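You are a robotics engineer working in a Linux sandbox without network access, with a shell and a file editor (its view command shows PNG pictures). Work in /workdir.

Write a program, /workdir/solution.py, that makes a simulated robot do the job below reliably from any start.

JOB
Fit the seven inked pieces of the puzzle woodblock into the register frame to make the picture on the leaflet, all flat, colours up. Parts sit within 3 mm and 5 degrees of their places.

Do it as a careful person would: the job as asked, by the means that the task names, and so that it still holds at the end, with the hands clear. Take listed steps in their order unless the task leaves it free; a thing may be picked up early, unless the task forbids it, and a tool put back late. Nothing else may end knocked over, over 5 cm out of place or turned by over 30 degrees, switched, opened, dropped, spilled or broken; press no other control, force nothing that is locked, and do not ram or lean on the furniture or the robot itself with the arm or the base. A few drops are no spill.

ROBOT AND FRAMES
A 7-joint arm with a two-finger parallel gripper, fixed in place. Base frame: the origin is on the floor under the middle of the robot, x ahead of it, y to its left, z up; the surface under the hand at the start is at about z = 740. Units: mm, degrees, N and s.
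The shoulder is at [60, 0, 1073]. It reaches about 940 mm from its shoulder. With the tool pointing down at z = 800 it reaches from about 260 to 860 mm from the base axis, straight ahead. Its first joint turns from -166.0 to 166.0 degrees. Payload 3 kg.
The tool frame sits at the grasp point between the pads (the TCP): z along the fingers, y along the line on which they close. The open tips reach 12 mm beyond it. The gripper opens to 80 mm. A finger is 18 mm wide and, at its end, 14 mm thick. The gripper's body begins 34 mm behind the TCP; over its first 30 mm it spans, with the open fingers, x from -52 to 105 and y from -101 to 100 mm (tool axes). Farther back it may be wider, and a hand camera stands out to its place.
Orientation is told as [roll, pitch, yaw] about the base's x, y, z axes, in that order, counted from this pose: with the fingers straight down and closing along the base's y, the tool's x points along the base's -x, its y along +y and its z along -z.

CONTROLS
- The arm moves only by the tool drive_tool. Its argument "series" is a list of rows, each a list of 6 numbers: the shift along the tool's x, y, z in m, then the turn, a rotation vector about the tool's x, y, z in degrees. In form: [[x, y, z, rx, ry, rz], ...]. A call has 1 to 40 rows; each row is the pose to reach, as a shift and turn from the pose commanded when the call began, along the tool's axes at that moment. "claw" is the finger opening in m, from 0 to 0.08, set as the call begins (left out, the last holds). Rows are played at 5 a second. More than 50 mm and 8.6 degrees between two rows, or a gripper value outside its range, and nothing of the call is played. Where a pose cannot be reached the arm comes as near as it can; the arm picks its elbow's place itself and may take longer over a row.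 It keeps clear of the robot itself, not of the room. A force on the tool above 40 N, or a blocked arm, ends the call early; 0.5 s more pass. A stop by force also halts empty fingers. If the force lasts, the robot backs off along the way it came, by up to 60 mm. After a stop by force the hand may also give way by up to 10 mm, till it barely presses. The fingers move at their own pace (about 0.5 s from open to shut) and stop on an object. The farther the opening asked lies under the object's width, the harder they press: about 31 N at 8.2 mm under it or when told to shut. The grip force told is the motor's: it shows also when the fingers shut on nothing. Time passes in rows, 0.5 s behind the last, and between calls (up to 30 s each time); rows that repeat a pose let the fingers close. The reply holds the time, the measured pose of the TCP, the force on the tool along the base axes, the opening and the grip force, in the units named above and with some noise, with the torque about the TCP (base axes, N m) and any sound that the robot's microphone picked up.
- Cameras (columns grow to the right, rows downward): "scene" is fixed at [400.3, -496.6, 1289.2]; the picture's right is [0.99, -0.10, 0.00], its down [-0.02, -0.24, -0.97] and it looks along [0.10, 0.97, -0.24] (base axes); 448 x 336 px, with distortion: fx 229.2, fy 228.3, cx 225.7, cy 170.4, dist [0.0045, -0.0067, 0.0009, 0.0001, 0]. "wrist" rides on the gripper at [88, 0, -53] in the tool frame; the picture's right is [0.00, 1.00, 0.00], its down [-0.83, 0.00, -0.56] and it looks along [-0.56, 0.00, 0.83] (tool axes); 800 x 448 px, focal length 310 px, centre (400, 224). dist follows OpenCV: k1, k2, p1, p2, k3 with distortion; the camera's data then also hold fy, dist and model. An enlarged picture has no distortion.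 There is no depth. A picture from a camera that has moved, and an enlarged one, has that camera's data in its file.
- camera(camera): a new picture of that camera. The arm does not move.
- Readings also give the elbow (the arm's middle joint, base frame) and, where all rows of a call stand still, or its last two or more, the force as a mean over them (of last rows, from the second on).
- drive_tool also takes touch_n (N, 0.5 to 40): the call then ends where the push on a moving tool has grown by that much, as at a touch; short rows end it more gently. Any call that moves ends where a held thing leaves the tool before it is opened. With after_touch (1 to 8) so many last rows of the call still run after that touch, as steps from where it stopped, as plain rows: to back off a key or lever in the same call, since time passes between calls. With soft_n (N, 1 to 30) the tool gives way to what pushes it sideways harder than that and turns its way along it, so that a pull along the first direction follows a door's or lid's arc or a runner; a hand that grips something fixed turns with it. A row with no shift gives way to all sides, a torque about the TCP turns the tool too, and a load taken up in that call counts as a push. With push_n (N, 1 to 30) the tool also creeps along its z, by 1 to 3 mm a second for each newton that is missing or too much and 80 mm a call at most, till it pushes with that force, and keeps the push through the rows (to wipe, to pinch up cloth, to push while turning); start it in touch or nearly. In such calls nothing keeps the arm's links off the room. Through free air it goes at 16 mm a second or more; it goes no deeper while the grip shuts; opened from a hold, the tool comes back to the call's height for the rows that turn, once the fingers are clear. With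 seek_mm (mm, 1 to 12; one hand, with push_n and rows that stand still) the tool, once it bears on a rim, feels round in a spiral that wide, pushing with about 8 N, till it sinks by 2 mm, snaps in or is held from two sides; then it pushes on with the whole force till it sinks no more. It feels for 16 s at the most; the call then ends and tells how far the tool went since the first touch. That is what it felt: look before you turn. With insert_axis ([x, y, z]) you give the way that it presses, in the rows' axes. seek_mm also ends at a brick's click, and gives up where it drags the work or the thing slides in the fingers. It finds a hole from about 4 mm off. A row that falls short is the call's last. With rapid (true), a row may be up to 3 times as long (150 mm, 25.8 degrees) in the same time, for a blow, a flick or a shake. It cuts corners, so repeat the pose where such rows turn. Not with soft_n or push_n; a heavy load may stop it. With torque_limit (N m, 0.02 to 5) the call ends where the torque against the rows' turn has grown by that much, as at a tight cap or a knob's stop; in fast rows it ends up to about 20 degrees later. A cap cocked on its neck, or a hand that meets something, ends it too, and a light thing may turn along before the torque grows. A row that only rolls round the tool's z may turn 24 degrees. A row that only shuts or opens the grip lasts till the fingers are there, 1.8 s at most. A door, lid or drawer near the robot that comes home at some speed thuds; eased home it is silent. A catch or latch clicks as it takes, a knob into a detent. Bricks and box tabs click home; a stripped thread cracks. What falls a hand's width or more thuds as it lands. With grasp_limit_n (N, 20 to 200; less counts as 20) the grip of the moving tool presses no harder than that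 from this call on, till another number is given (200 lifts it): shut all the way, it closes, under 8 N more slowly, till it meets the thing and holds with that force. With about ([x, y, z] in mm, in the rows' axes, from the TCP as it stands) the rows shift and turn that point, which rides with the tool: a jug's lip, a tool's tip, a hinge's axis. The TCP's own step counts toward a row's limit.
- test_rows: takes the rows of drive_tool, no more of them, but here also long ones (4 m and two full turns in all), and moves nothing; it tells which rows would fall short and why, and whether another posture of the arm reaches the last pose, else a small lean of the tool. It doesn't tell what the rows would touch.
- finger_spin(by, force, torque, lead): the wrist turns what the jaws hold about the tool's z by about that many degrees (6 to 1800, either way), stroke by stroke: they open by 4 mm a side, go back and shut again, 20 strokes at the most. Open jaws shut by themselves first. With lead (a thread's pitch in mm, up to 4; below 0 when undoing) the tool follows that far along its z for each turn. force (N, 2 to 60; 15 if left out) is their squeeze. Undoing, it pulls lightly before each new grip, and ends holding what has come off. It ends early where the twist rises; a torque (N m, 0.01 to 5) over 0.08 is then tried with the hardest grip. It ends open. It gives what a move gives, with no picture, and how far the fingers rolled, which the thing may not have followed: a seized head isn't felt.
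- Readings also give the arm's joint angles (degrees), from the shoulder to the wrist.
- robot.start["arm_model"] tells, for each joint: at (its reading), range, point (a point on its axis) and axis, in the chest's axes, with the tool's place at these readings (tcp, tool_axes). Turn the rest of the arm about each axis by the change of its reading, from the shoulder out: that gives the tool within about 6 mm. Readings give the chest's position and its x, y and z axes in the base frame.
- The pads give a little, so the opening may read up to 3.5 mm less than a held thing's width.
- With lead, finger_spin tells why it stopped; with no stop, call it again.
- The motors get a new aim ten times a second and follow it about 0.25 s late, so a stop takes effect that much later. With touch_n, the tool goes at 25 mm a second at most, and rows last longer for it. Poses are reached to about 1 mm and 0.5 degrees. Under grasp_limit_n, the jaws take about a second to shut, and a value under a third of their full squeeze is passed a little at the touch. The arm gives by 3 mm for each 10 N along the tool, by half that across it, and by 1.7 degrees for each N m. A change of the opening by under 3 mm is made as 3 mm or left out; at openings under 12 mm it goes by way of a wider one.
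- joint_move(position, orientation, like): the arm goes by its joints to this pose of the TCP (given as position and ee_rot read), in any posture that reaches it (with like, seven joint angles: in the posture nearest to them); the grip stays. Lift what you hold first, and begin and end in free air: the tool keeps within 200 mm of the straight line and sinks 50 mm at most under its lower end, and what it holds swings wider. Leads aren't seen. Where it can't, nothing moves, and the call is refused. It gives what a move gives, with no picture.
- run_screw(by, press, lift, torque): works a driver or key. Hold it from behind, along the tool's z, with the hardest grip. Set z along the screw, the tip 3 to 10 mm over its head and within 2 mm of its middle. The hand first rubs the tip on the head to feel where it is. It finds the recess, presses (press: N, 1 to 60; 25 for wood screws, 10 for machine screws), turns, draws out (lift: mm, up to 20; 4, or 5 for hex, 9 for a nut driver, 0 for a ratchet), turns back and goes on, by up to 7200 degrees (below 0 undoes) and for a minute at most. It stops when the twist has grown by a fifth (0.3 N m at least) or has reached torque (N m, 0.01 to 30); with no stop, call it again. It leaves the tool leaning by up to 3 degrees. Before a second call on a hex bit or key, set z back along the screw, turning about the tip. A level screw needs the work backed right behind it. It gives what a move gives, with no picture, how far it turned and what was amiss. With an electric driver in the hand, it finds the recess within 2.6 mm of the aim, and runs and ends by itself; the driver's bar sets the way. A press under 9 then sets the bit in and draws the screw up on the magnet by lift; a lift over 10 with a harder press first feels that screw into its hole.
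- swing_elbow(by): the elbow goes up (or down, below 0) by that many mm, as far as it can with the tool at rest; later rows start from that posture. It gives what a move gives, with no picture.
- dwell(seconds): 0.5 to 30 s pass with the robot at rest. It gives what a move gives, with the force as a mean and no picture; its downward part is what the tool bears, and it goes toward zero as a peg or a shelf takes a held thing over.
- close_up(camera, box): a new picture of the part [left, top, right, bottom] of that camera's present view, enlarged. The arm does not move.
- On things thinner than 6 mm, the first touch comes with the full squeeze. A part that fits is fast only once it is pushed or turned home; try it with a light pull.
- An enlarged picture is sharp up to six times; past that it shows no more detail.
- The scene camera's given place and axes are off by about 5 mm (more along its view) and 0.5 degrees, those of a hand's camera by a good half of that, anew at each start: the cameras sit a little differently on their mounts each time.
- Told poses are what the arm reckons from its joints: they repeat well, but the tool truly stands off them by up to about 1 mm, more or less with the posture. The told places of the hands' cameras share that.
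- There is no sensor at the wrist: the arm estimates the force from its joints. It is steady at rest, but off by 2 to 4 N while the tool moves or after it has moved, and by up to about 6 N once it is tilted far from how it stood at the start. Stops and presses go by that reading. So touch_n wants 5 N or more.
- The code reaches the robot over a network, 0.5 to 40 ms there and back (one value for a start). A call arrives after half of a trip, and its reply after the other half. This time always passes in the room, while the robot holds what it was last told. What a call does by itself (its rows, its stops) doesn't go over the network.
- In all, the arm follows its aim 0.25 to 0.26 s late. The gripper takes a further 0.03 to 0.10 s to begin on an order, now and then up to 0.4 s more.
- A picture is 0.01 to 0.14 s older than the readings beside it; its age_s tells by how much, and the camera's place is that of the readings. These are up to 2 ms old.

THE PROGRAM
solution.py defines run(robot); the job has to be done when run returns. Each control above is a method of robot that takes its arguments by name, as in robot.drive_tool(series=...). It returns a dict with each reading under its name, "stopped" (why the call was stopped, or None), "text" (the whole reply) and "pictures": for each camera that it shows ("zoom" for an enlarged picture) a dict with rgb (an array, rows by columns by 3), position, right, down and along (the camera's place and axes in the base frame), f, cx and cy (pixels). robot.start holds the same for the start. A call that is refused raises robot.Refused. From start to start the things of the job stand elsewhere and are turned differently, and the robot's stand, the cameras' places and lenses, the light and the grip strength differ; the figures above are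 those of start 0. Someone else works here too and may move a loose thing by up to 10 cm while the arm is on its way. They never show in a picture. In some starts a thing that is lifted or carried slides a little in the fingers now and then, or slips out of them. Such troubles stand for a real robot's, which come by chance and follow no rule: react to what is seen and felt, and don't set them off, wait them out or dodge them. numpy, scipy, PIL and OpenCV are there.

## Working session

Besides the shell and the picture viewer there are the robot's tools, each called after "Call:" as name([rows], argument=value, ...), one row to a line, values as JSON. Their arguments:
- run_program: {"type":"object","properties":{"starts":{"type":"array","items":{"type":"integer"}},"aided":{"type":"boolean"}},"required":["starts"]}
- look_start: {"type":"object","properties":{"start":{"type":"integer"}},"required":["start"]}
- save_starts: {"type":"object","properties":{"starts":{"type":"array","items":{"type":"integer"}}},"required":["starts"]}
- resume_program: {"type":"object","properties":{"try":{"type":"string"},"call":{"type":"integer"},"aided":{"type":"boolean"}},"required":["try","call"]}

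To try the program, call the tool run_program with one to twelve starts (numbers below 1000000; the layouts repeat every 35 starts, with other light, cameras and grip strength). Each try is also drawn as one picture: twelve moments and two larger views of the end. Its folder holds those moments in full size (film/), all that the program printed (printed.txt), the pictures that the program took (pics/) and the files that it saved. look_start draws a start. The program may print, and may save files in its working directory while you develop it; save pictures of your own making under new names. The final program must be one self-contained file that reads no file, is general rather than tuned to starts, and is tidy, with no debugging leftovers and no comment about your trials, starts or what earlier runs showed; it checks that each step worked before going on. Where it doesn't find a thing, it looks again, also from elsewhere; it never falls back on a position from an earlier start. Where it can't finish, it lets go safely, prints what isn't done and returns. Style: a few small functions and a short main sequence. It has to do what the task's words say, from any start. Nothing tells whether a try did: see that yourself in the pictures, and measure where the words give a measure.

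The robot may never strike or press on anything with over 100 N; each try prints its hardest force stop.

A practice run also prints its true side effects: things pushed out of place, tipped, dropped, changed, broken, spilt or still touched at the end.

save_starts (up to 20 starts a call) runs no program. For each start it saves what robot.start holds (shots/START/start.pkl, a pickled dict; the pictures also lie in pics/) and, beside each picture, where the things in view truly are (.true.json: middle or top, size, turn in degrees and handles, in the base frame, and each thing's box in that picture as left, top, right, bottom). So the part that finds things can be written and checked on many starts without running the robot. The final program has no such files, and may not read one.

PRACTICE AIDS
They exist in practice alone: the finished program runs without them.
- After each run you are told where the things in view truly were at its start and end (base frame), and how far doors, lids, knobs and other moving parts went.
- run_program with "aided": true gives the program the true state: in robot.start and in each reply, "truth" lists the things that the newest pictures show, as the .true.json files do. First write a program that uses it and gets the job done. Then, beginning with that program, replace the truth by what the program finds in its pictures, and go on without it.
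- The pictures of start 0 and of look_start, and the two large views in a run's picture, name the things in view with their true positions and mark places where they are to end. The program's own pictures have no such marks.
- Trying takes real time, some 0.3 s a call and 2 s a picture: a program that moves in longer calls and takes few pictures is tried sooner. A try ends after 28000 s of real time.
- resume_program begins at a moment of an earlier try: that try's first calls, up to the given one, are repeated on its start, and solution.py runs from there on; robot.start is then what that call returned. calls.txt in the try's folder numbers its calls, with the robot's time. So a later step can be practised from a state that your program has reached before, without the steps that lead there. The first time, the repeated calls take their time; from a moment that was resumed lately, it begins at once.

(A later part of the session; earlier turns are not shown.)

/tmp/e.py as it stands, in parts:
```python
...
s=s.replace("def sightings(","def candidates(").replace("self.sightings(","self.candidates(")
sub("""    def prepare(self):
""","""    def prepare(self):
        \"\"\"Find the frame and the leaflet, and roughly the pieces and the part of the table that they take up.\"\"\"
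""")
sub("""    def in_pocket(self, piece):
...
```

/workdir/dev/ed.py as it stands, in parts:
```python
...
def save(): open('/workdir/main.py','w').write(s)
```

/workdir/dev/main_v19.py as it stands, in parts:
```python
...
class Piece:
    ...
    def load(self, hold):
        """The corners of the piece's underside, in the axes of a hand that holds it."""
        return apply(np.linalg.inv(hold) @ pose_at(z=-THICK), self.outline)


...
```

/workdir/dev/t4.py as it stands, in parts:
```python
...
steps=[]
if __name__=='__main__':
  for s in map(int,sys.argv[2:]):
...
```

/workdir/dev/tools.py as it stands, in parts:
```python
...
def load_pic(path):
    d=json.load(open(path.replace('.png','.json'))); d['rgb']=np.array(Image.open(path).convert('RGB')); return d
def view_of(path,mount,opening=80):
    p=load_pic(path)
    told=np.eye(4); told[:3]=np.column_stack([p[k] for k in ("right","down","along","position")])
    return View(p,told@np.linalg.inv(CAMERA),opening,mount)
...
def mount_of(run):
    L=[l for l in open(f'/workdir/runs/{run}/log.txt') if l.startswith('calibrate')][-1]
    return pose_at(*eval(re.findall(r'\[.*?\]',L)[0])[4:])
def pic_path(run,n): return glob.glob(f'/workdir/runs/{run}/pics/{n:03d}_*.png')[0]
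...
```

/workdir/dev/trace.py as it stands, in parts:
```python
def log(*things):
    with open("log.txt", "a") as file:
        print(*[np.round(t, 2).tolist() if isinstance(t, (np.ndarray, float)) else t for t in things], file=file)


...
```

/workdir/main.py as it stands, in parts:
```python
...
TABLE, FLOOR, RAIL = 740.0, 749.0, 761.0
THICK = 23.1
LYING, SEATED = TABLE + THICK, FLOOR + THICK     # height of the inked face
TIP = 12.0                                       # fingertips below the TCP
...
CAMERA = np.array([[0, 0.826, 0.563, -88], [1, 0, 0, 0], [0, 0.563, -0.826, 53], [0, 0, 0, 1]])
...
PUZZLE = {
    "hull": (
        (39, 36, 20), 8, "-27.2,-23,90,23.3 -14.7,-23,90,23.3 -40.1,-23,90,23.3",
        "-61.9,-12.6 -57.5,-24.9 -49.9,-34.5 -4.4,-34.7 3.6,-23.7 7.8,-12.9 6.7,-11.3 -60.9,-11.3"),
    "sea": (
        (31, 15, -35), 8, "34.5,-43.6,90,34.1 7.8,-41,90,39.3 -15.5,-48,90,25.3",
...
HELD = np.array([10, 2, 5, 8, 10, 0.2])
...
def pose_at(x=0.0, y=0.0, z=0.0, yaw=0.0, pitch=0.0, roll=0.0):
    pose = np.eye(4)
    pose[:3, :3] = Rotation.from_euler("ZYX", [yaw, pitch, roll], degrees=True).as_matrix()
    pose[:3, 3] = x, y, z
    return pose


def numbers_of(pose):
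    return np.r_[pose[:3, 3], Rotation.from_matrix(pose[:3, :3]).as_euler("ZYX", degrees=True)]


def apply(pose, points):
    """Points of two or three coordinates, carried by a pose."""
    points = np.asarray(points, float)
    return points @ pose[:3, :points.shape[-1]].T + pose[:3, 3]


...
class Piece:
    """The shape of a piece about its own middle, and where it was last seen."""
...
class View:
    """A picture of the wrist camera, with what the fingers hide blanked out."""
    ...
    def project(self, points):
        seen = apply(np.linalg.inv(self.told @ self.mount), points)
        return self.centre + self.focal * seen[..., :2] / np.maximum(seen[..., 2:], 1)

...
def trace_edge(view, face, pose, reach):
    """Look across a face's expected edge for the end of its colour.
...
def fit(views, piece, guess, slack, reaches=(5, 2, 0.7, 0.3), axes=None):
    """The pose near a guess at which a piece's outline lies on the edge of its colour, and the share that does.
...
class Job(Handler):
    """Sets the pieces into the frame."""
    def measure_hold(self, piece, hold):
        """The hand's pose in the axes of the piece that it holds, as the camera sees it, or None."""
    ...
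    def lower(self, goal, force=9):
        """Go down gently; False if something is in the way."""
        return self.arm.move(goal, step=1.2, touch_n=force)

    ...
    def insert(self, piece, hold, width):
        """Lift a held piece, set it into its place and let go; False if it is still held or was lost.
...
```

View /workdir/dev/v.png

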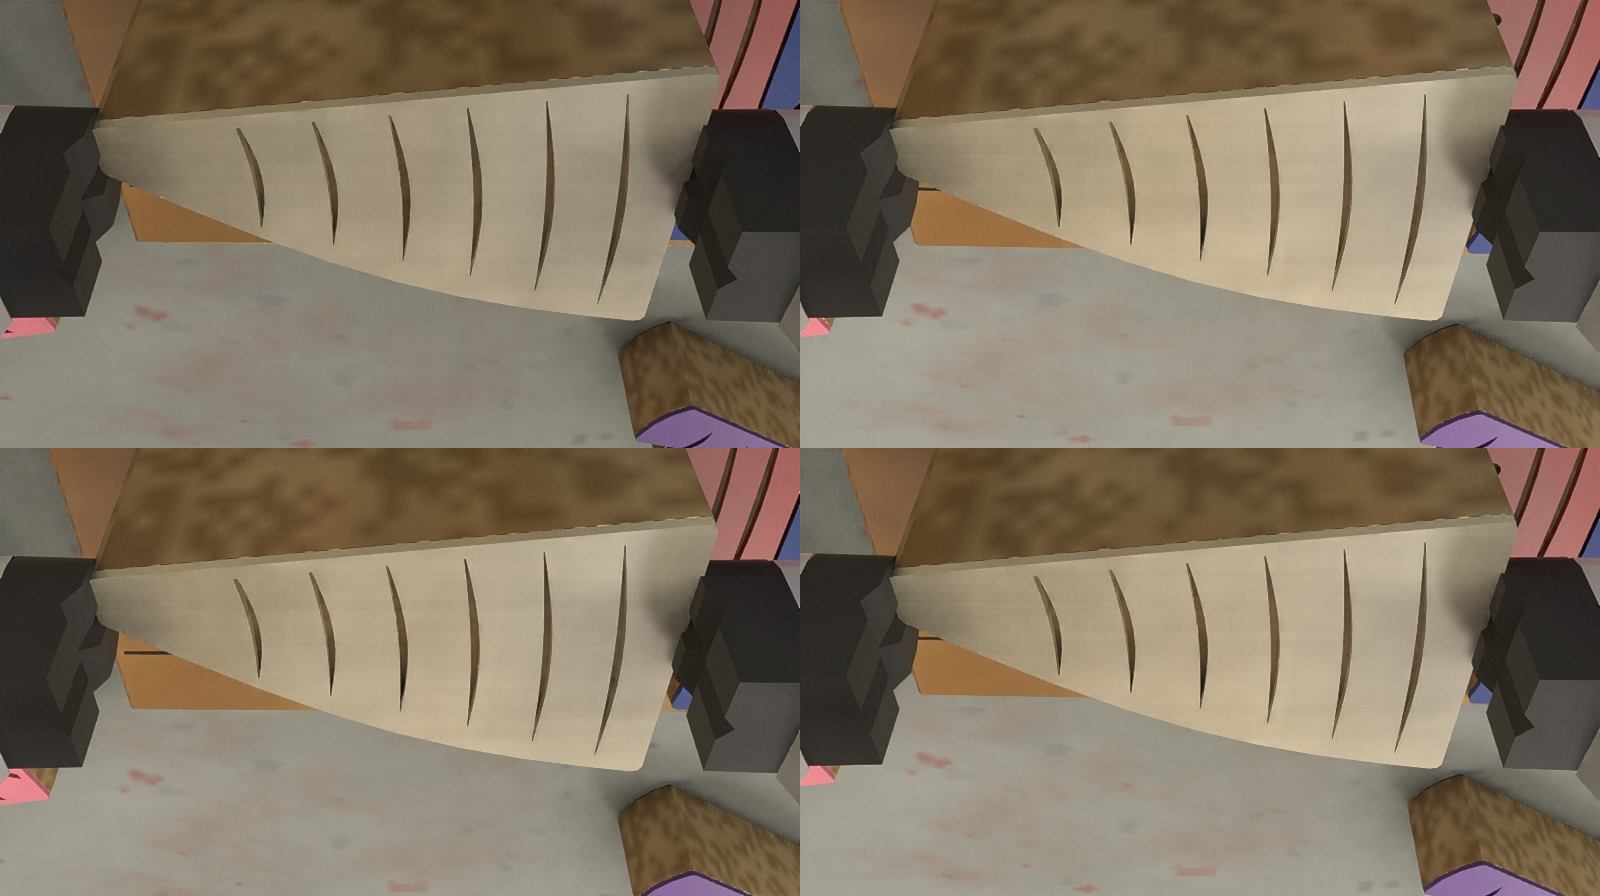

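```bash
cd /workdir && cat > dev/t6.py <<'E'
import sys; sys.path.insert(0,'/workdir/dev')
from tools import *
run='036_start94'
m=mount_of(run); piece=Piece('sail'); ims=[]
hold=pose_at(3.08,7.62,5.49,-178.69,-1.24,-0.09)
x,y,d,w=piece.grips[0]; nominal=pose_at(x,y,TIP-piece.bite,d+90); print(numbers_of(nominal))
for n in (221,228,231,236):
    v=view_of(pic_path(run,n),m,70.1)
    guess=v.hand@np.linalg.inv(nominal)
    pose,share=fit([v],piece,guess,HELD,(3,1.5,.7,.3),nominal)
    print(n,share,numbers_of(np.linalg.inv(pose)@v.hand).round(2))
    px,across,ins,found=trace_edge(v,piece.front,pose,0.3)
    im=np.nan_to_num(v.rgb).astype(np.uint8).copy()
    cv2.polylines(im,[np.int32(v.project(apply(pose,piece.outline))*16)],True,(255,0,0),1,cv2.LINE_AA,4)
    for p,i,f in zip(px,ins,found):
        if i: cv2.circle(im,tuple(np.int32(p*16)),24,(0,255,0) if f else (0,0,255),-1,cv2.LINE_AA,4)
    ims.append(im)
Image.fromarray(np.vstack([np.hstack(ims[:2]),np.hstack(ims[2:4])])).save('/workdir/dev/v.png')
E
python3 dev/t6.py
```

```text
[  6.3163752   7.6263911   7.        180.          0.          0.       ]
221 0.0 [  6.32   7.63   7.   180.     0.     0.  ]
228 0.0 [  6.32   7.63   7.   180.     0.     0.  ]
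231 0.0 [  6.32   7.63   7.   180.     0.     0.  ]
236 0.0 [  6.32   7.63   7.   180.     0.     0.  ]
```

View /workdir/dev/v.png

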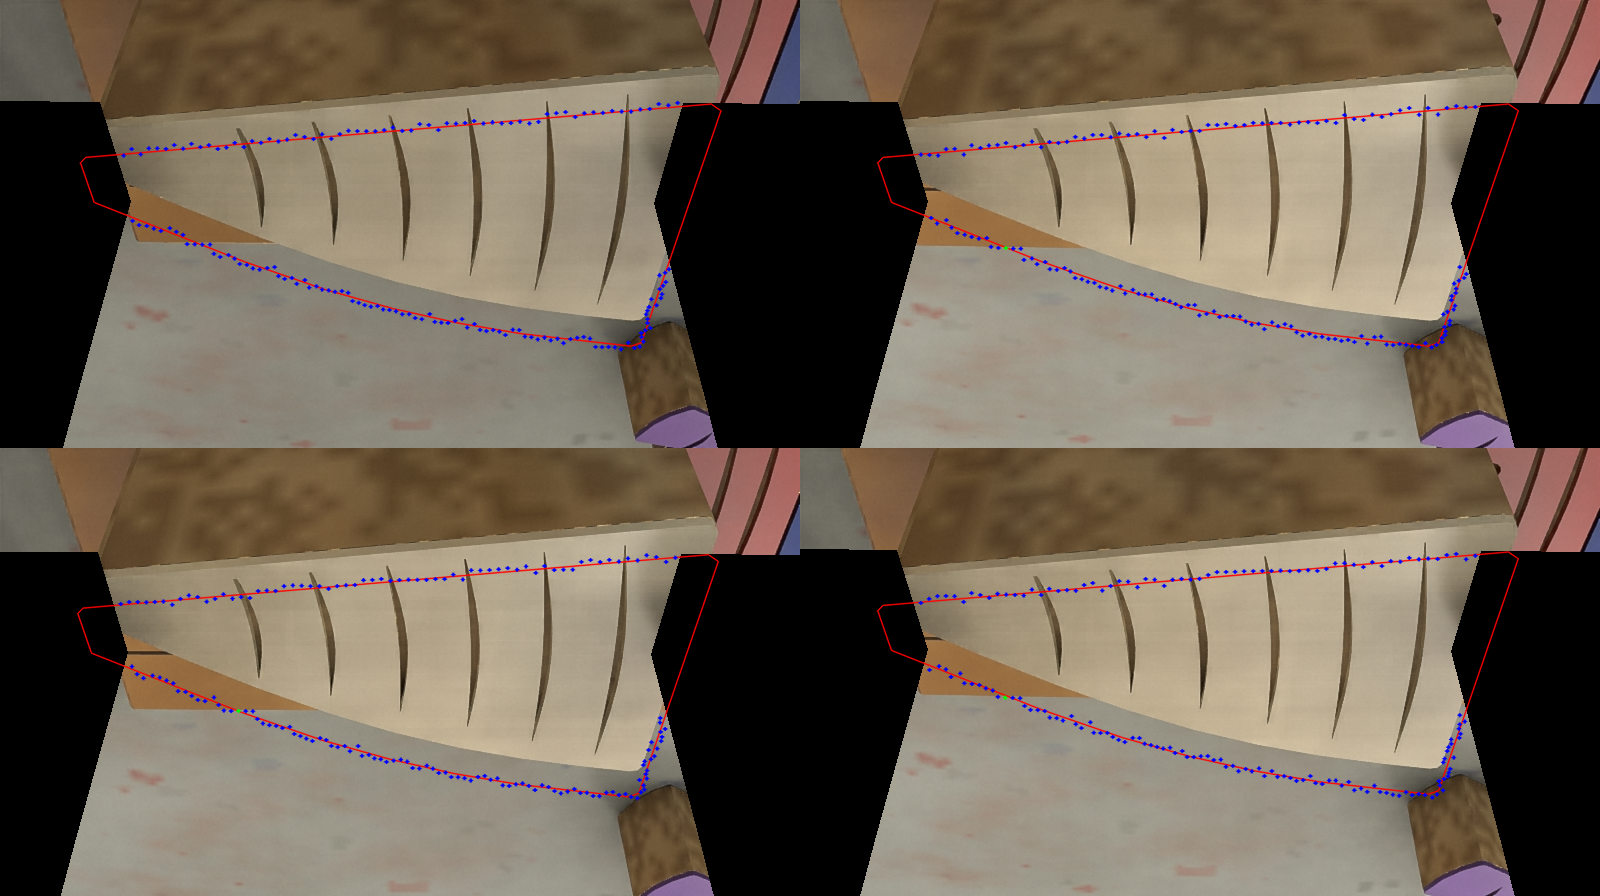

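```bash
cd /workdir && sed -i 's/(3,1.5,.7,.3),nominal/(6,3,1.5,.7,.3),nominal/' dev/t6.py && python3 dev/t6.py; cat runs/036_start94/pics/000_wrist.json; echo; cat start0/pics/000_wrist.json; echo; cat runs/036_start94/pics/221_zoom.json;  grep -a "^calibrate" runs/036_start94/log.txt
```

```text
[  6.3163752   7.6263911   7.        180.          0.          0.       ]
221 0.9285714285714286 [   1.14    7.89    7.59 -178.77   -1.08   -0.04]
228 0.9473684210526315 [  4.68   8.25   9.72 179.83   0.03  -0.13]
231 0.9345238095238095 [   1.2     7.86    7.63 -178.8    -1.08   -0.08]
236 0.9298245614035088 [  4.62   8.25   9.68 179.85  -0.    -0.13]
{"position": [314.8, 132.2, 1117.6], "right": [0.0005, 1.0, -0.0008], "down": [0.8267, -0.0, 0.5625], "along": [0.5625, -0.001, -0.8267], "f": 310.5, "cx": 400.0, "cy": 224.0, "age_s": 0.091}
{"position": [-10.5, 379.0, 1095.4], "right": [0.0017, 1.0, -0.0006], "down": [0.8263, -0.0011, 0.5632], "along": [0.5632, -0.0015, -0.8263], "f": 310.5, "cx": 400.0, "cy": 224.0, "age_s": 0.04}
{"position": [590.8, 397.0, 864.7], "right": [-0.7589, -0.6513, -0.0052], "down": [-0.5411, 0.626, 0.5615], "along": [-0.3624, 0.4289, -0.8275], "f": 828.1, "cx": 394.7, "cy": -146.7, "age_s": 0.092}calibrate [0.0, 0.0, 0.0, 0.0, -0.06, -0.7, 1.28, -0.04, -0.08, 0.05]
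calibrate [0.0, 0.0, 0.0, 0.0, 0.66, -2.19, 0.59, -0.15, -0.19, 0.05]
calibrate [0.0, 0.0, 0.0, 0.0, 0.6, -2.14, 0.53, -0.13, -0.17, 0.06]
```

View /workdir/dev/v.png

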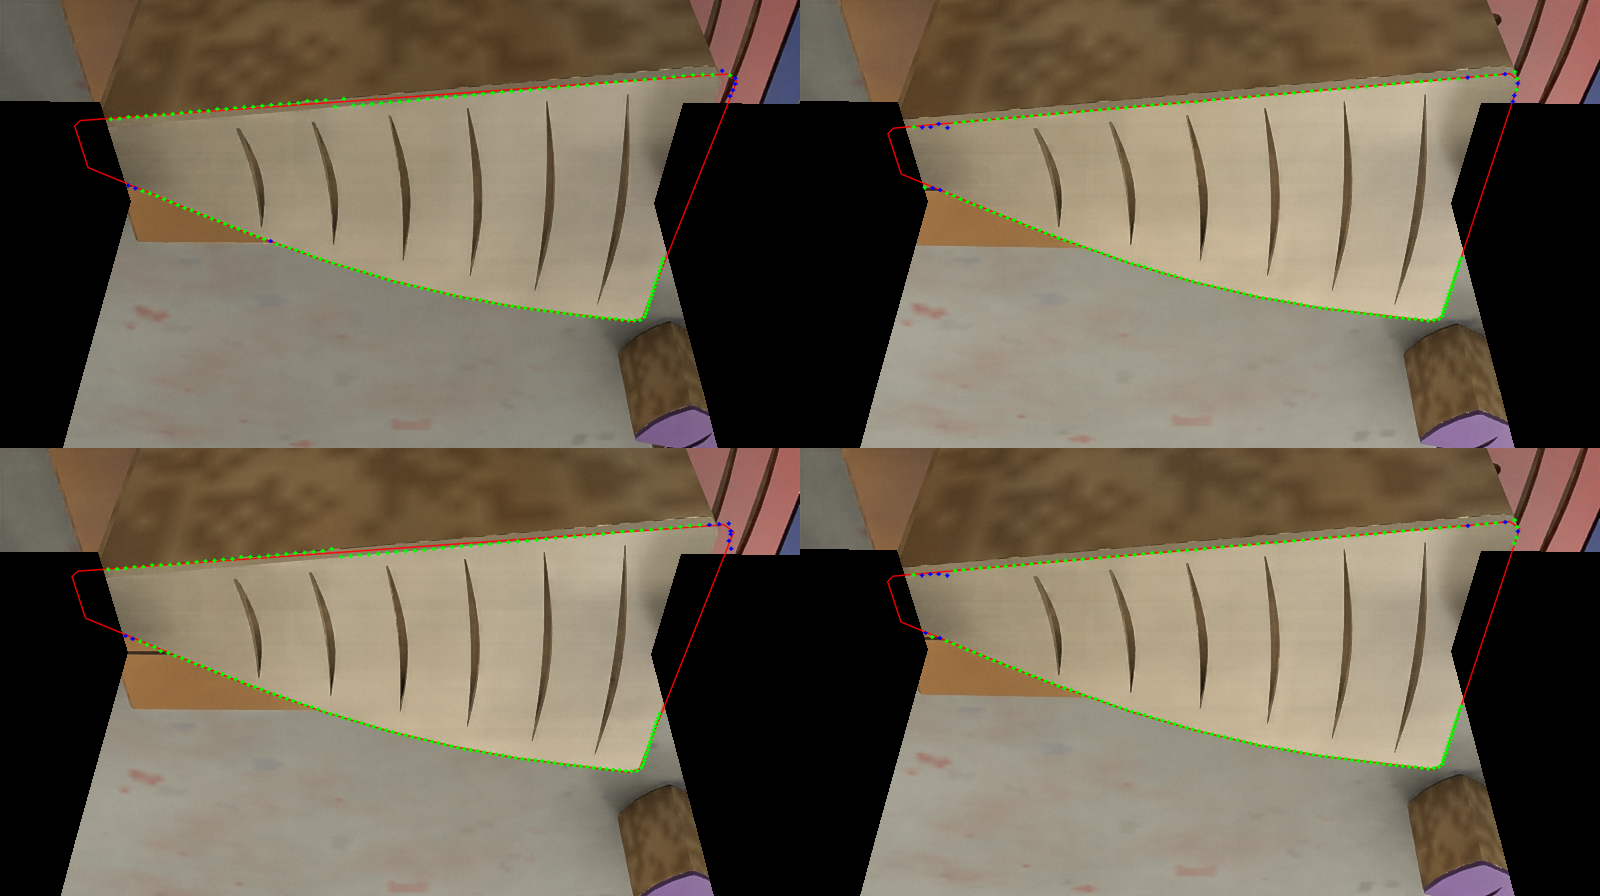

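```bash
cd /workdir && cat > dev/t7.py <<'E'
import glob,re,sys,numpy as np
sys.path.insert(0,'/workdir')
from main import PUZZLE,TIP
n=0
for f in sorted(glob.glob('/workdir/runs/03[4-9]_start*/log.txt')):
    seq=[];name=None
    def flush():
        global n
        if seq:
            n+=1
            S=np.array([s for s in seq if s is not None])
            if len(S):
                dz=S[:,2]-(TIP-PUZZLE[name][1])
                if len(seq)>2 or dz.min()<-0.3 or dz.max()>2: print(f.split('/')[3],name,[None if s is None else np.round([s[0],s[2]-(TIP-PUZZLE[name][1]),s[3],s[4]],1).tolist() for s in seq])
    for l in open(f,errors='ignore'):
        if l.startswith('  take'):
            flush(); seq=[]; name=l.split()[1]
        elif l.startswith('  hold'):
            m=re.findall(r'\[.*?\]',l); seq.append(eval(m[0]) if m else None)
    flush()
print(n)
E
python3 dev/t7.py | cut -c1-200 | tail -50; grep -a "^  hold" runs/035_start92/log.txt | head -3
```

```text
035_start92 sun [[1.7, -0.4, 7.2, 0.9]]
035_start93 hull [[-0.1, -0.8, 0.2, 0.8]]
035_start93 sea [[30.7, -0.4, -1.4, 0.2]]
035_start93 sail [[3.1, -2.3, -178.2, -1.4]]
035_start93 cloud [[0.4, -0.6, -119.3, -0.1]]
036_start100 hull [[0.6, -0.4, 0.1, 0.8], [1.0, -0.8, 0.1, 0.6]]
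036_start100 sun [[1.5, -0.3, 6.9, 1.0], [1.4, -0.1, 6.9, 1.0]]
036_start101 sea [[30.9, -0.3, 178.8, 0.1], [30.7, -0.5, 178.8, 0.1]]
036_start101 sail [[8.1, -0.8, -0.4, 0.4], [7.6, -0.7, -0.4, 0.5]]
036_start101 sun [[1.5, -0.6, 7.0, 0.9], [1.5, -0.5, 7.2, 0.9]]
036_start102 sail [[8.2, -1.1, -0.3, 0.6], [8.0, -1.2, -0.4, 0.7]]
036_start102 sky [[11.1, -0.3, -0.1, 0.1], [11.0, -0.2, -0.1, 0.1]]
036_start102 sun [[0.8, -0.6, 6.9, 1.0], [1.0, -0.7, 7.0, 0.9]]
036_start103 hull [[-0.4, -0.7, 179.6, 0.3], [-0.4, -0.5, 179.6, 0.4]]
036_start103 sea [[31.4, -0.1, -0.9, 0.3], [31.7, -0.5, -0.9, 0.3]]
036_start103 sail [[3.2, -1.5, -178.5, -1.1], [3.0, -1.7, -178.5, -1.1]]
036_start103 sun [[1.6, -0.9, 6.9, 1.0], [1.6, -0.8, 7.2, 0.9]]
036_start103 cloud [[-5.2, -0.5, 89.1, 0.1], [-5.2, -0.7, 88.9, 0.1]]
036_start104 hull [[0.3, -0.4, 0.1, 0.8], [0.2, -0.3, 0.0, 0.8]]
036_start104 sea [[30.4, -0.0, 178.4, -0.0], [31.3, 0.5, 179.3, -2.7], [31.6, 0.7, 179.4, -2.6]]
036_start104 sail [[3.0, -1.8, -179.0, -1.1], [6.2, -0.0, 179.9, -0.0], [6.4, -0.0, 179.8, 0.0]]
036_start104 sun [[1.2, -0.4, 6.6, 0.8], [1.4, -0.3, 6.8, 0.7]]
036_start106 sail [[4.5, -1.6, -179.0, -1.5], [4.7, -1.4, -179.1, -1.5]]
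036_start106 sky [[10.9, -0.4, 0.0, 0.2], [10.9, -0.0, -0.0, 0.2]]
036_start106 sun [[-0.7, -0.7, -172.2, 1.0], [-1.0, -0.8, -172.5, 1.0]]
036_start106 cloud [[0.8, -0.1, -119.5, -0.3], [0.6, 0.0, -119.7, -3.9], [0.4, 0.0, -119.7, -3.9]]
036_start94 hull [[-0.0, -0.0, 0.2, 0.4], [-0.0, -0.4, 0.2, 0.6]]
036_start94 sail [[3.1, -1.5, -178.7, -1.2], [6.7, 0.8, 179.8, -0.1], [3.6, -1.3, -178.9, -1.2], [6.9, 0.7, 179.7, -0.1]]
036_start94 sail [[-3.2, -0.8, 98.1, 0.2], [-3.6, -0.8, 98.1, 0.3]]
036_start94 sky [[11.7, -0.8, -0.2, 0.1], [11.3, -0.9, -0.1, 0.1]]
036_start94 cloud [[0.9, -0.3, 60.4, -0.1], [0.7, -0.6, 60.4, -0.1]]
036_start95 hull [[0.8, -0.1, 0.1, 0.9], [0.9, -0.4, 0.0, 1.0]]
036_start95 sail [[8.5, -0.5, 0.1, 0.5], [8.3, -0.9, -0.2, 0.6]]
036_start95 cloud [[0.6, -0.4, 60.4, 0.3], [0.6, 0.1, 60.3, 0.2]]
036_start96 headland [[-9.8, 2.0, 7.2, -1.2], [-9.7, 2.0, 7.2, -1.3]]
036_start96 sail [[7.9, -1.1, -0.2, 0.6], [7.7, -1.2, -0.2, 0.7]]
036_start96 sky [[10.8, -0.6, 0.3, -0.1], [10.9, -0.2, 0.4, -0.1]]
036_start97 sea [[31.5, -0.6, -1.1, 0.3], [31.4, -0.7, -1.1, 0.3]]
036_start97 headland [[-10.0, -0.3, -173.9, -0.3], [-9.5, -0.3, -173.8, -0.3]]
036_start97 sail [[7.2, -1.3, -0.2, 0.5], [6.9, -1.4, -0.4, 0.8]]
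036_start97 sky [[10.4, -0.7, -179.7, 0.1], [10.3, -0.7, -179.6, 0.1]]
036_start97 sun [[0.8, -0.3, 6.6, 0.9], [1.1, -0.2, 6.4, 0.9]]
036_start98 sea [[31.8, -0.5, 179.6, 0.1], [31.8, -0.8, 179.6, 0.1]]
036_start98 headland [[-8.6, 2.3, 6.4, 1.2], [-8.9, 2.4, 6.5, 1.2]]
036_start98 sail [[4.7, -1.3, -179.8, 0.9], [3.4, -2.6, -178.6, -0.7], [3.6, -2.6, -178.7, -0.8]]
036_start98 sky [[11.7, -0.3, -1.0, 0.0], [11.7, -0.4, -0.9, 0.1]]
036_start98 sun [[1.8, -0.6, 6.7, 1.0], [1.4, 0.1, 6.8, 1.0]]
036_start99 sail [[2.2, -2.4, -178.6, -1.0], [2.3, -2.2, -178.6, -1.0]]
036_start99 cloud [[0.7, -0.7, -120.3, -0.1], [0.8, -0.8, -120.3, -0.1]]
255
  hold [-0.57, -0.48, 3.45, 179.94, 0.92, 0.11]
  hold [31.25, 0.62, 4.33, 179.17, 0.06, 0.15]
  hold [-10.51, -2.27, 8.52, -172.35, 10.74, 0.31]
```

```bash
cd /workdir && sed 's/if len(seq)>2 or dz.min()<-0.3 or dz.max()>2:/if name=="sail":/' dev/t7.py > dev/t8.py && python3 dev/t8.py | cut -c1-150; for r in 035_start93 036_start103 036_start106 036_start98 036_start99; do echo == $r; awk '/take sail True/{f=1} f&&/lower|LOCATED sail|shift/{print} /LOCATED sail/&&f{exit}' runs/$r/log.txt | cut -c1-150; done
```

```text
034_start70 sail [[7.9, -0.6, -0.2, 0.8]]
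034_start71 sail [[3.3, -1.7, -178.9, -1.3], [3.2, -1.5, -178.6, -4.8], [7.4, 0.8, 179.8, -3.6]]
034_start72 sail [[3.8, -2.9, -179.0, -0.9]]
034_start73 sail [[7.4, -1.0, -0.2, 0.8]]
034_start74 sail [[3.4, -1.7, -178.6, -1.4]]
034_start75 sail [[3.0, -2.3, -178.9, -1.2]]
034_start76 sail [[3.0, -2.0, -178.2, -5.5]]
034_start77 sail [[3.5, -2.3, -178.5, -1.1]]
034_start78 sail [[7.8, -1.5, -0.3, 0.6]]
034_start79 sail [[-3.2, -0.7, 98.5, 0.6]]
034_start80 sail [[8.0, -1.2, -0.0, 0.5]]
034_start81 sail [[3.5, -2.2, -178.6, -1.5]]
035_start82 sail [[7.7, 0.4, 0.4, 3.5]]
035_start83 sail [[8.0, -1.3, -0.4, 0.8]]
035_start84 sail [[8.4, -0.3, -0.3, 0.6]]
035_start85 sail [[4.0, -1.0, -179.9, 0.2], [2.9, -2.3, -178.8, -1.3]]
035_start86 sail [[3.4, -2.5, -178.1, -0.8], [4.6, -1.2, -179.7, 0.5], [3.6, -2.2, -178.3, -1.0]]
035_start87 sail [[7.2, 0.0, 179.8, 0.0]]
035_start88 sail [[3.1, -2.2, -178.7, -1.1], [6.2, -0.5, 180.0, -0.2]]
035_start89 sail [[7.4, -0.9, 0.4, 0.7]]
035_start90 sail [[-3.3, 0.4, -81.7, 0.0]]
035_start91 sail [[3.1, -2.2, -178.9, -1.1]]
035_start92 sail [[3.6, -1.8, -178.7, -0.8]]
035_start93 sail [[3.1, -2.3, -178.2, -1.4]]
036_start100 sail [[8.5, 0.0, 0.3, 5.1], [8.4, 0.2, 0.2, 5.2]]
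036_start101 sail [[8.1, -0.8, -0.4, 0.4], [7.6, -0.7, -0.4, 0.5]]
036_start102 sail [[8.2, -1.1, -0.3, 0.6], [8.0, -1.2, -0.4, 0.7]]
036_start103 sail [[3.2, -1.5, -178.5, -1.1], [3.0, -1.7, -178.5, -1.1]]
036_start104 sail [[3.0, -1.8, -179.0, -1.1], [6.2, -0.0, 179.9, -0.0], [6.4, -0.0, 179.8, 0.0]]
036_start106 sail [[4.5, -1.6, -179.0, -1.5], [4.7, -1.4, -179.1, -1.5]]
036_start94 sail [[3.1, -1.5, -178.7, -1.2], [6.7, 0.8, 179.8, -0.1], [3.6, -1.3, -178.9, -1.2], [6.9, 0.7, 179.7, -0.1]]
036_start94 sail [[-3.2, -0.8, 98.1, 0.2], [-3.6, -0.8, 98.1, 0.3]]
036_start95 sail [[8.5, -0.5, 0.1, 0.5], [8.3, -0.9, -0.2, 0.6]]
036_start96 sail [[7.9, -1.1, -0.2, 0.6], [7.7, -1.2, -0.2, 0.7]]
036_start97 sail [[7.2, -1.3, -0.2, 0.5], [6.9, -1.4, -0.4, 0.8]]
036_start98 sail [[4.7, -1.3, -179.8, 0.9], [3.4, -2.6, -178.6, -0.7], [3.6, -2.6, -178.7, -0.8]]
036_start99 sail [[2.2, -2.4, -178.6, -1.0], [2.3, -2.2, -178.6, -1.0]]
255
== 035_start93
   fit sky 1 sight 0.83 share 0.36 rms 0.21 shift [-0.48, -17.81, 21.49, 3.68, 10.55, -0.65]
   fit cloud 1 sight 0.9 share 0.18 rms 2.29 shift [6.52, -50.23, 50.82, 2.97, 16.05, -12.37]
   fit sail 1 sight 1.0 share 1.0 rms 0.16 shift [-0.64, -2.12, 0.4, 0.05, 0.18, -0.16]
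   fit sail 1 sight 1.0 share 1.0 rms 0.57 shift [0.82, 0.37, 0.58, 0.03, -0.05, 0.02]
LOCATED sail [741.49, 324.37, 763.68, -55.3, -0.02, 0.06] offset [214.72, 40.85, -8.48, -6.42, -0.02, 0.06] t 316.4
== 036_start103
  shift 769.1 [0.0, 0.97] 2.07
   lower [0.33, -0.09, 0.07, -0.2, -0.09, -0.09] [-0.7, -1.0, 1.8]
   lower [0.39, -0.7, -0.33, -0.2, -0.09, -0.09] [-0.7, -0.4, 1.3]
   lower [-0.21, 0.2, -0.37, -0.2, -0.09, -0.09] [-1.0, -0.4, 1.2]
LOCATED sail [628.21, 18.87, 772.25, -85.05, 0.05, 0.05] offset [-1.85, -0.84, 0.17, 1.96, 0.05, 0.05] t 310.6
== 036_start106
  shift 769.1 [-0.3, 1.53] 2.0
   lower [0.26, 0.08, 0.04, -0.05, 0.09, 0.0] [1.8, -0.7, 1.8]
   lower [0.42, 0.11, -0.06, -0.05, 0.09, 0.0] [0.5, -1.0, 0.5]
   lower [0.02, 0.21, 0.28, -0.05, 0.09, 0.0] [0.6, -0.3, 0.4]
LOCATED sail [607.6, 451.72, 772.37, -48.87, -0.0, -0.02] offset [-2.33, -0.93, 0.28, 2.43, -0.0, -0.02] t 309.7
== 036_start98
  shift 769.1 [-0.1, 1.93] 2.0
  shift 769.1 [0.0, 2.03] 2.04
   lower [0.66, 0.08, -0.32, 0.01, -0.16, 0.14] [1.4, 0.9, 0.8]
   lower [-0.03, 0.34, 0.38, 0.01, -0.16, 0.14] [1.4, -0.3, 0.5]
   lower [0.27, 0.44, -0.04, 0.01, -0.16, 0.14] [1.3, 1.6, 0.7]
LOCATED sail [455.55, -462.74, 772.31, -128.36, 0.03, 0.0] offset [-6.12, -1.29, 0.39, 1.38, 0.03, 0.0] t 287.0
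== 036_start99
  shift 769.1 [0.0, 1.17] 2.02
   lower [0.26, 0.27, -0.18, -0.06, 0.03, 0.08] [1.5, 0.3, -0.4]
   lower [0.12, -0.35, 0.12, -0.06, 0.03, 0.08] [1.4, 0.0, -1.6]
   lower [0.12, 0.55, -0.34, -0.06, 0.03, 0.08] [0.8, -0.5, -0.8]
LOCATED sail [631.71, 122.7, 772.32, -87.5, 0.05, 0.06] offset [-6.13, -0.09, 0.24, 0.18, 0.05, 0.06] t 294.7
```

```bash
cd /workdir && nproc && grep -a -i "^frame" runs/034_start70/log.txt runs/036_start94/log.txt | cut -c1-200; cat > dev/held.py <<'E'
import sys; sys.path.insert(0,'/workdir/dev')
from tools import *
PIECES={n:Piece(n) for n in PUZZLE}
TRUE=CAMERA.copy(); TRUE[:3,:3]=Rotation.from_matrix(TRUE[:3,:3]).as_matrix(); TRUE[:3,3]+=(0.3,0,0.3)
def told_of(p):
    told=np.eye(4); told[:3]=np.column_stack([p[k] for k in ("right","down","along","position")]); told[:3,:3]=Rotation.from_matrix(told[:3,:3]).as_matrix(); return told
def cases():
    out=[]
    for d in sorted(glob.glob('/workdir/runs/03[4-6]_start*')):
        run=os.path.basename(d); m=mount_of(run)
        l=[l for l in open(d+'/log.txt',errors='ignore') if l.lower().startswith('frame')][-1]
        frame=pose_at(*eval(re.findall(r'\[.*?\]',l)[0]))
        for f in sorted(glob.glob(d+'/pics/*_zoom.json'),key=lambda p:int(os.path.basename(p).split('_')[0])):
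            hand=told_of(json.load(open(f)))@m@np.linalg.inv(TRUE)
            for name,p in PIECES.items():
                place=frame@pose_at(*p.home,SEATED-RAIL+THICK+5)
                for (g,(x,y,dr,w)),flip in product(enumerate(p.grips),(-90,90)):
                    hold=pose_at(x,y,TIP-p.bite,dr+flip); e=numbers_of(np.linalg.inv(place@hold)@hand)
                    if np.hypot(*e[:2])<6 and abs(e[2])<7 and abs(e[3])<2.9: out.append((run,f.replace('.json','.png'),name,g,flip,hold,w,hand,m))
    return out
if __name__=='__main__':
    c=cases(); pickle.dump(c,open('/workdir/dev/held.pkl','wb')); print(len(c))
    from collections import Counter; print(sorted(Counter(k[2:5] for k in c).items()))
E
python3 dev/held.py
```

```text
2
runs/034_start70/log.txt:frame 1.36 470.0 492.0 141
runs/034_start70/log.txt:FRAME [470.9, 495.79, 760.97, -39.49, 0.0, 0.0] LEAFLET [540.4, 709.58, 740.0, -37.97, 0.0, 0.0]
runs/036_start94/log.txt:FRAME [528.53, 431.76, 761.08, -49.06, 0.0, 0.0] LEAFLET [706.58, 584.2, 740.0, -49.17, 0.0, 0.0]
440
[(('cloud', 0, -90), 34), (('cloud', 0, 90), 26), (('cloud', 1, 90), 2), (('headland', 0, -90), 39), (('headland', 0, 90), 19), (('headland', 1, 90), 3), (('hull', 0, -90), 35), (('hull', 0, 90), 26), (('sail', 0, -90), 24), (('sail', 0, 90), 38), (('sail', 1, -90), 1), (('sail', 1, 90), 4), (('sea', 0, -90), 44), (('sea', 0, 90), 23), (('sky', 0, -90), 38), (('sky', 0, 90), 20), (('sun', 0, -90), 48), (('sun', 0, 90), 14), (('sun', 1, 90), 2)]
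```

```bash
cd /workdir && cat > dev/held_eval.py <<'E'
import sys; sys.path.insert(0,'/workdir/dev')
from held import *
from collections import defaultdict
C=pickle.load(open('/workdir/dev/held.pkl','rb'))
class FakeArm:
    def __init__(s,v): s.v=v; s.reply={'grip_width':30,'finger_force':30}
    def pose(s): return s.v.hand
    def look(s,p=None): return s.v
def view(c): return View(load_pic(c[1]),c[7],c[6]-1.2,c[8])
def measure(c):
    j=Job.__new__(Job); j.arm=FakeArm(view(c)); h=j.measure_hold(PIECES[c[2]],c[5])
    return np.full(6,np.nan) if h is None else numbers_of(np.linalg.inv(c[5])@h)
if __name__=='__main__':
    from multiprocessing import Pool
    sel=[c for c in C if len(sys.argv)<3 or c[2] in sys.argv[2:]]
    with Pool(2) as P: R=P.map(measure,sel)
    pickle.dump({c[1]:r for c,r in zip(sel,R)},open(f'/workdir/dev/held_{sys.argv[1]}.pkl','wb'))
    G=defaultdict(list)
    for c,r in zip(sel,R): G[c[2:5]].append(r)
    for k in sorted(G):
        a=np.array(G[k]); q=np.nanpercentile(a,[20,50,80],axis=0)
        print(k,len(a),'nan',int(np.isnan(a[:,0]).sum()),'median',q[1].round(1)[:5],'spread',(q[2]-q[0]).round(1)[:5])
E
time OMP_NUM_THREADS=1 python3 dev/held_eval.py old
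```

```text
('cloud', 0, -90) 34 nan 2 median [ 1.3 -0.2  2.1 -0.1  0.1] spread [3.1 2.4 3.4 0.4 0.5]
('cloud', 0, 90) 26 nan 0 median [ 1.5 -0.6  1.9  0.3  0.1] spread [3.2 1.5 4.3 0.5 0.5]
('cloud', 1, 90) 2 nan 0 median [ 2.   1.5  2.  -0.9  0. ] spread [0. 0. 0. 0. 0.]
('headland', 0, -90) 39 nan 0 median [-0.  -0.1  3.4  0.3  1. ] spread [2.5 2.  2.9 0.7 0.5]
('headland', 0, 90) 19 nan 0 median [ 4.7  0.2  0.1  0.2 -0.2] spread [2.7 3.9 4.3 0.3 0.5]
('headland', 1, 90) 3 nan 1 median [ 0.3  0.   0.5 -1.   0.2] spread [0. 0. 0. 0. 0.]
('hull', 0, -90) 35 nan 3 median [ 2.1 -0.2  2.1  0.1  0.8] spread [2.3 1.6 3.5 0.3 0.3]
('hull', 0, 90) 26 nan 6 median [ 1.4  1.3  1.8 -0.2  0.8] spread [2.3 3.3 2.5 0.2 0.3]
('sail', 0, -90) 24 nan 0 median [ 3.3 -0.2  1.1 -0.2  0.7] spread [3.  2.1 4.  0.5 0.5]
('sail', 0, 90) 38 nan 0 median [ 3.7 -0.4  0.5  1.1 -1.1] spread [5.1 1.6 3.6 1.3 1.3]
('sail', 1, -90) 1 nan 0 median [ 5.8 -1.6 -8.8  0.3  0.6] spread [0. 0. 0. 0. 0.]
('sail', 1, 90) 4 nan 0 median [ 2.4 -1.6  0.6  0.3  0.5] spread [0.3 2.1 2.8 0.4 0.3]
('sea', 0, -90) 44 nan 0 median [ 2.4  0.5  2.2 -1.2  0.3] spread [2.8 2.9 3.1 1.  2.3]
('sea', 0, 90) 23 nan 3 median [ 1.1 -1.2  1.6 -0.6  0.1] spread [4.8 1.3 4.2 0.9 1.2]
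('sky', 0, -90) 38 nan 1 median [ 1.7  0.1  1.5 -0.   0.2] spread [2.9 2.6 3.  0.3 0.4]
('sky', 0, 90) 20 nan 4 median [ 1.8 -0.9  2.2 -0.3 -0. ] spread [3.2 3.1 3.8 0.4 0.6]
('sun', 0, -90) 48 nan 4 median [ 2.4 -0.3  2.2 -0.3  1. ] spread [2.8 2.8 3.3 0.6 0.5]
('sun', 0, 90) 14 nan 0 median [ 1.6 -1.2 -0.5  0.   1.1] spread [3.3 2.1 3.9 0.4 0.9]
('sun', 1, 90) 2 nan 0 median [-2.4  1.9  2.3 -0.7 -3.5] spread [0.1 0.  0.  0.  0. ]
real	0m26.754s
user	0m50.937s
sys	0m0.414s
```

```bash
cd /workdir && cat > dev/held_fix.py <<'E'
import sys; sys.path.insert(0,'/workdir/dev')
from held import *
C=pickle.load(open('/workdir/dev/held.pkl','rb')); R=pickle.load(open('/workdir/dev/held_old.pkl','rb'))
out=[]
for c in C:
    off=np.nanmedian([R[k[1]][:3] for k in C if k[0]==c[0] and k[2] not in('sail','headland')],axis=0)
    out.append((*c[:7],c[7]@pose_at(*-off),c[8]))
pickle.dump(out,open('/workdir/dev/held.pkl','wb'))
E
python3 dev/held_fix.py; OMP_NUM_THREADS=1 python3 dev/held_eval.py old
```

```text
('cloud', 0, -90) 34 nan 0 median [-0.5 -0.2 -0.  -0.1  0. ] spread [0.9 0.2 0.8 0.4 0.6]
('cloud', 0, 90) 26 nan 0 median [-0.1  0.   0.   0.3  0.1] spread [0.3 0.1 0.1 0.6 0.5]
('cloud', 1, 90) 2 nan 0 median [ 0.1 -0.2 -0.3 -0.9  0. ] spread [0. 0. 0. 0. 0.]
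('headland', 0, -90) 39 nan 0 median [-1.2  0.2  1.4  0.4  1.2] spread [0.8 0.1 0.8 0.6 0.5]
('headland', 0, 90) 19 nan 0 median [ 0.8 -0.1 -0.1  0.2 -0.2] spread [1.  0.2 0.7 0.3 0.5]
('headland', 1, 90) 3 nan 0 median [-0.1  0.1  0.6 -0.9  0.2] spread [0.7 0.1 0.1 0.3 0.2]
('hull', 0, -90) 35 nan 0 median [ 0.1  0.1 -0.   0.1  0.8] spread [0.4 0.1 0.5 0.2 0.3]
('hull', 0, 90) 26 nan 0 median [-0.1 -0.1  0.2 -0.2  0.8] spread [1.3 0.1 0.7 0.2 0.3]
('sail', 0, -90) 24 nan 0 median [ 1.  -0.2 -0.8 -0.2  0.7] spread [0.6 0.2 1.1 0.6 0.5]
('sail', 0, 90) 38 nan 0 median [ 2.2  0.2 -1.8  1.1 -1.1] spread [2.9 0.7 1.5 1.4 1.2]
('sail', 1, -90) 1 nan 0 median [ 2.8 -0.5 -1.7  0.3  0.2] spread [0. 0. 0. 0. 0.]
('sail', 1, 90) 4 nan 0 median [ 1.2 -0.3 -0.8  0.3  0.5] spread [1.4 0.1 0.3 0.4 0.3]
('sea', 0, -90) 44 nan 0 median [ 0.2  0.2  0.  -1.2  0.3] spread [0.6 0.1 0.6 1.  2.3]
('sea', 0, 90) 23 nan 0 median [-0.8 -0.3 -0.  -0.6  0. ] spread [0.9 0.1 0.3 0.8 2.8]
('sky', 0, -90) 38 nan 0 median [-0.1 -0.   0.1 -0.   0.2] spread [0.9 0.1 1.  0.3 0.5]
('sky', 0, 90) 20 nan 0 median [-0.4  0.   0.  -0.3 -0. ] spread [0.8 0.1 0.3 0.3 0.6]
('sun', 0, -90) 48 nan 0 median [ 0.8 -0.1 -0.1 -0.2  1. ] spread [0.7 0.1 0.6 0.4 0.5]
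('sun', 0, 90) 14 nan 0 median [ 0.4 -0.  -0.5  0.3  1.1] spread [0.8 0.  0.8 0.6 0.6]
('sun', 1, 90) 2 nan 0 median [-1.2 -0.  -0.3 -0.6 -3.5] spread [0. 0. 0. 0. 0.]
```

```bash
cd /workdir && cat > dev/held_list.py <<'E'
import sys; sys.path.insert(0,'/workdir/dev')
from held import *
C=pickle.load(open('/workdir/dev/held.pkl','rb')); Rs=[pickle.load(open(f'/workdir/dev/held_{k}.pkl','rb')) for k in sys.argv[1:]]
for c in C:
    rs=[R[c[1]] for R in Rs]; r=rs[-1]
    if np.isnan(r[0]) or abs(r[4])>2 or (abs(r[2])>1.2 or abs(r[0])>1.8) and (len(Rs)>1 or c[2:5] not in (('sail',0,90),('headland',0,-90))): print(c[0][4:],os.path.basename(c[1])[:3],*c[2:5],*[r.round(1)[:5] for r in rs])
E
python3 dev/held_list.py old
```

```text
start70 285 sky 0 -90 [-0.  -0.1  3.1 -0.   1.5]
start70 293 sky 0 -90 [0.2 0.  3.  0.  1.3]
start71 333 sea 0 -90 [ 0.5  0.2  1.8 -0.8  3.7]
start71 338 sea 0 -90 [ 0.5  0.2  1.8 -0.8  3.8]
start71 392 headland 0 -90 [-2.3  0.2  1.1  0.7 -3. ]
start71 395 headland 0 -90 [-2.4  0.2  1.2  0.8 -2.9]
start71 487 sail 0 90 [ 1.8  0.6 -1.9  1.2 -4.8]
start71 494 sail 0 90 [-2.4 -0.   0.4 -0.2 -3.6]
start71 501 sail 0 90 [ 0.4  0.7 -0.6 -0.1 -3.3]
start72 157 headland 0 90 [ 2.2  0.3 -0.5  0.3 -0.3]
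start72 160 headland 0 90 [ 2.2  0.3 -0.6  0.3 -0.3]
start72 317 sun 0 -90 [ 2.   0.3 -0.6  0.2  0.5]
start72 320 sun 0 -90 [ 1.8  0.2 -0.5  0.2  0.6]
start72 368 cloud 0 -90 [-0.2  0.2  0.9 -0.1 -4.3]
start72 376 cloud 0 -90 [-0.3  0.2  0.9 -0.1 -4.3]
start73 281 sky 0 -90 [-0.3 -0.2  2.7 -0.1  1. ]
start73 287 sky 0 -90 [-0.3 -0.   2.9  0.1  1.2]
start74 354 sun 1 90 [-1.2 -0.1 -0.3 -0.6 -3.5]
start74 359 sun 1 90 [-1.2 -0.  -0.3 -0.6 -3.4]
start76 120 sea 0 90 [-2.1 -0.3  1.8 -0.4 -2.6]
start76 128 sea 0 90 [-2.1 -0.4  1.8 -0.4 -2.6]
start76 201 sail 0 90 [ 0.6  0.6 -0.7  0.4 -3.8]
start76 257 sky 0 90 [-1.  -0.1  2.3 -0.3 -0.7]
start77 102 sea 0 -90 [ 1.2  0.1  1.9 -0.5  4.7]
start77 106 sea 0 -90 [ 1.2  0.1  2.  -0.5  4.8]
start77 301 sky 0 -90 [-0.5 -0.1  3.1 -0.   1. ]
start78 114 sea 0 -90 [ 0.6  0.2  0.8 -0.7  2.9]
start78 121 sea 0 -90 [ 0.6  0.2  0.8 -0.7  2.9]
start78 340 sun 0 -90 [ 0.1 -0.1  1.7 -0.4  2.2]
start78 345 sun 0 -90 [ 0.1 -0.1  1.7 -0.5  2.2]
start80 349 sun 0 -90 [ 0.  -0.1  2.3 -0.5  1.5]
start80 353 sun 0 -90 [-0.1 -0.1  2.3 -0.3  1.5]
start82 241 sail 0 -90 [ 1.  -0.1  0.8  0.2  3.3]
start82 244 sail 0 -90 [ 1.  -0.1  0.8  0.2  3.3]
start83 051 hull 0 90 [-0.4 -0.2 -1.9 -0.2  0.9]
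start83 139 headland 0 90 [-0.  -0.  -1.4  0.3  0.1]
start83 192 sail 0 -90 [ 0.3 -0.2 -2.5 -0.6  1.1]
start83 263 sun 0 -90 [ 0.3 -0.1  1.7 -0.7  3.5]
start83 266 sun 0 -90 [ 0.4 -0.1  1.6 -0.8  3.4]
start83 318 cloud 0 -90 [-1.6 -0.2 -2.1  0.   0.3]
start87 052 hull 0 90 [ 1.1 -0.1  3.3 -0.1  0.9]
start87 059 hull 0 90 [ 1.1 -0.1  3.3 -0.1  0.9]
start87 139 headland 0 90 [ 1.8 -0.1 -0.9  0.1 -0.4]
start87 377 cloud 0 90 [ 1.7  0.1  0.3 -0.5  3. ]
start87 383 cloud 0 90 [ 1.7  0.1  0.3 -0.5  3. ]
start90 237 sail 1 -90 [ 2.8 -0.5 -1.7  0.3  0.2]
start90 417 cloud 0 -90 [ 3.  -0.8 -2.1 -0.2 -0.5]
start100 201 sail 0 -90 [ 1.5 -0.3  0.3  0.4  5.4]
start100 207 sail 0 -90 [ 1.3 -0.8  0.   0.5  3.9]
start102 098 sea 0 90 [-1.2 -0.2  0.4 -0.3 -3.2]
start102 109 sea 0 90 [-1.2 -0.2  0.4 -0.3 -3.2]
start102 337 sail 0 -90 [ 1.3 -0.1 -1.6 -0.3  0.7]
start102 341 sail 0 -90 [ 1.3 -0.1 -1.6 -0.3  0.7]
start104 061 hull 0 -90 [ 0.4  0.1 -1.4 -0.   0.4]
start104 103 sea 0 90 [-1.1 -0.3 -0.1 -0.7 -3. ]
start104 113 sea 0 90 [-1.1 -0.3 -0.1 -0.7 -3. ]
start106 094 sea 0 -90 [ 1.1  0.3  0.5 -0.4  2.5]
start106 101 sea 0 -90 [ 1.1  0.3  0.5 -0.4  2.5]
start106 375 cloud 0 -90 [-1.1 -0.2  0.1  0.2 -3.7]
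start106 381 cloud 0 -90 [-1.1 -0.2  0.2  0.2 -3.7]
start94 290 sail 1 90 [ 1.9 -0.4 -0.7  0.1  0.4]
start94 294 sail 1 90 [ 1.9 -0.4 -0.7  0.1  0.4]
start95 209 sail 0 -90 [ 2.  -0.1 -0.5  0.2  0.4]
start95 361 sun 0 -90 [ 1.6  0.   1.7 -0.6  2.1]
start96 100 sea 0 -90 [ 0.9  0.1  0.  -0.8  2.5]
start96 106 sea 0 -90 [ 0.9  0.1  0.1 -0.8  2.4]
start96 195 sail 0 -90 [ 1.  -0.3 -1.3 -0.2  0.6]
start96 202 sail 0 -90 [ 1.  -0.3 -1.3 -0.2  0.7]
```

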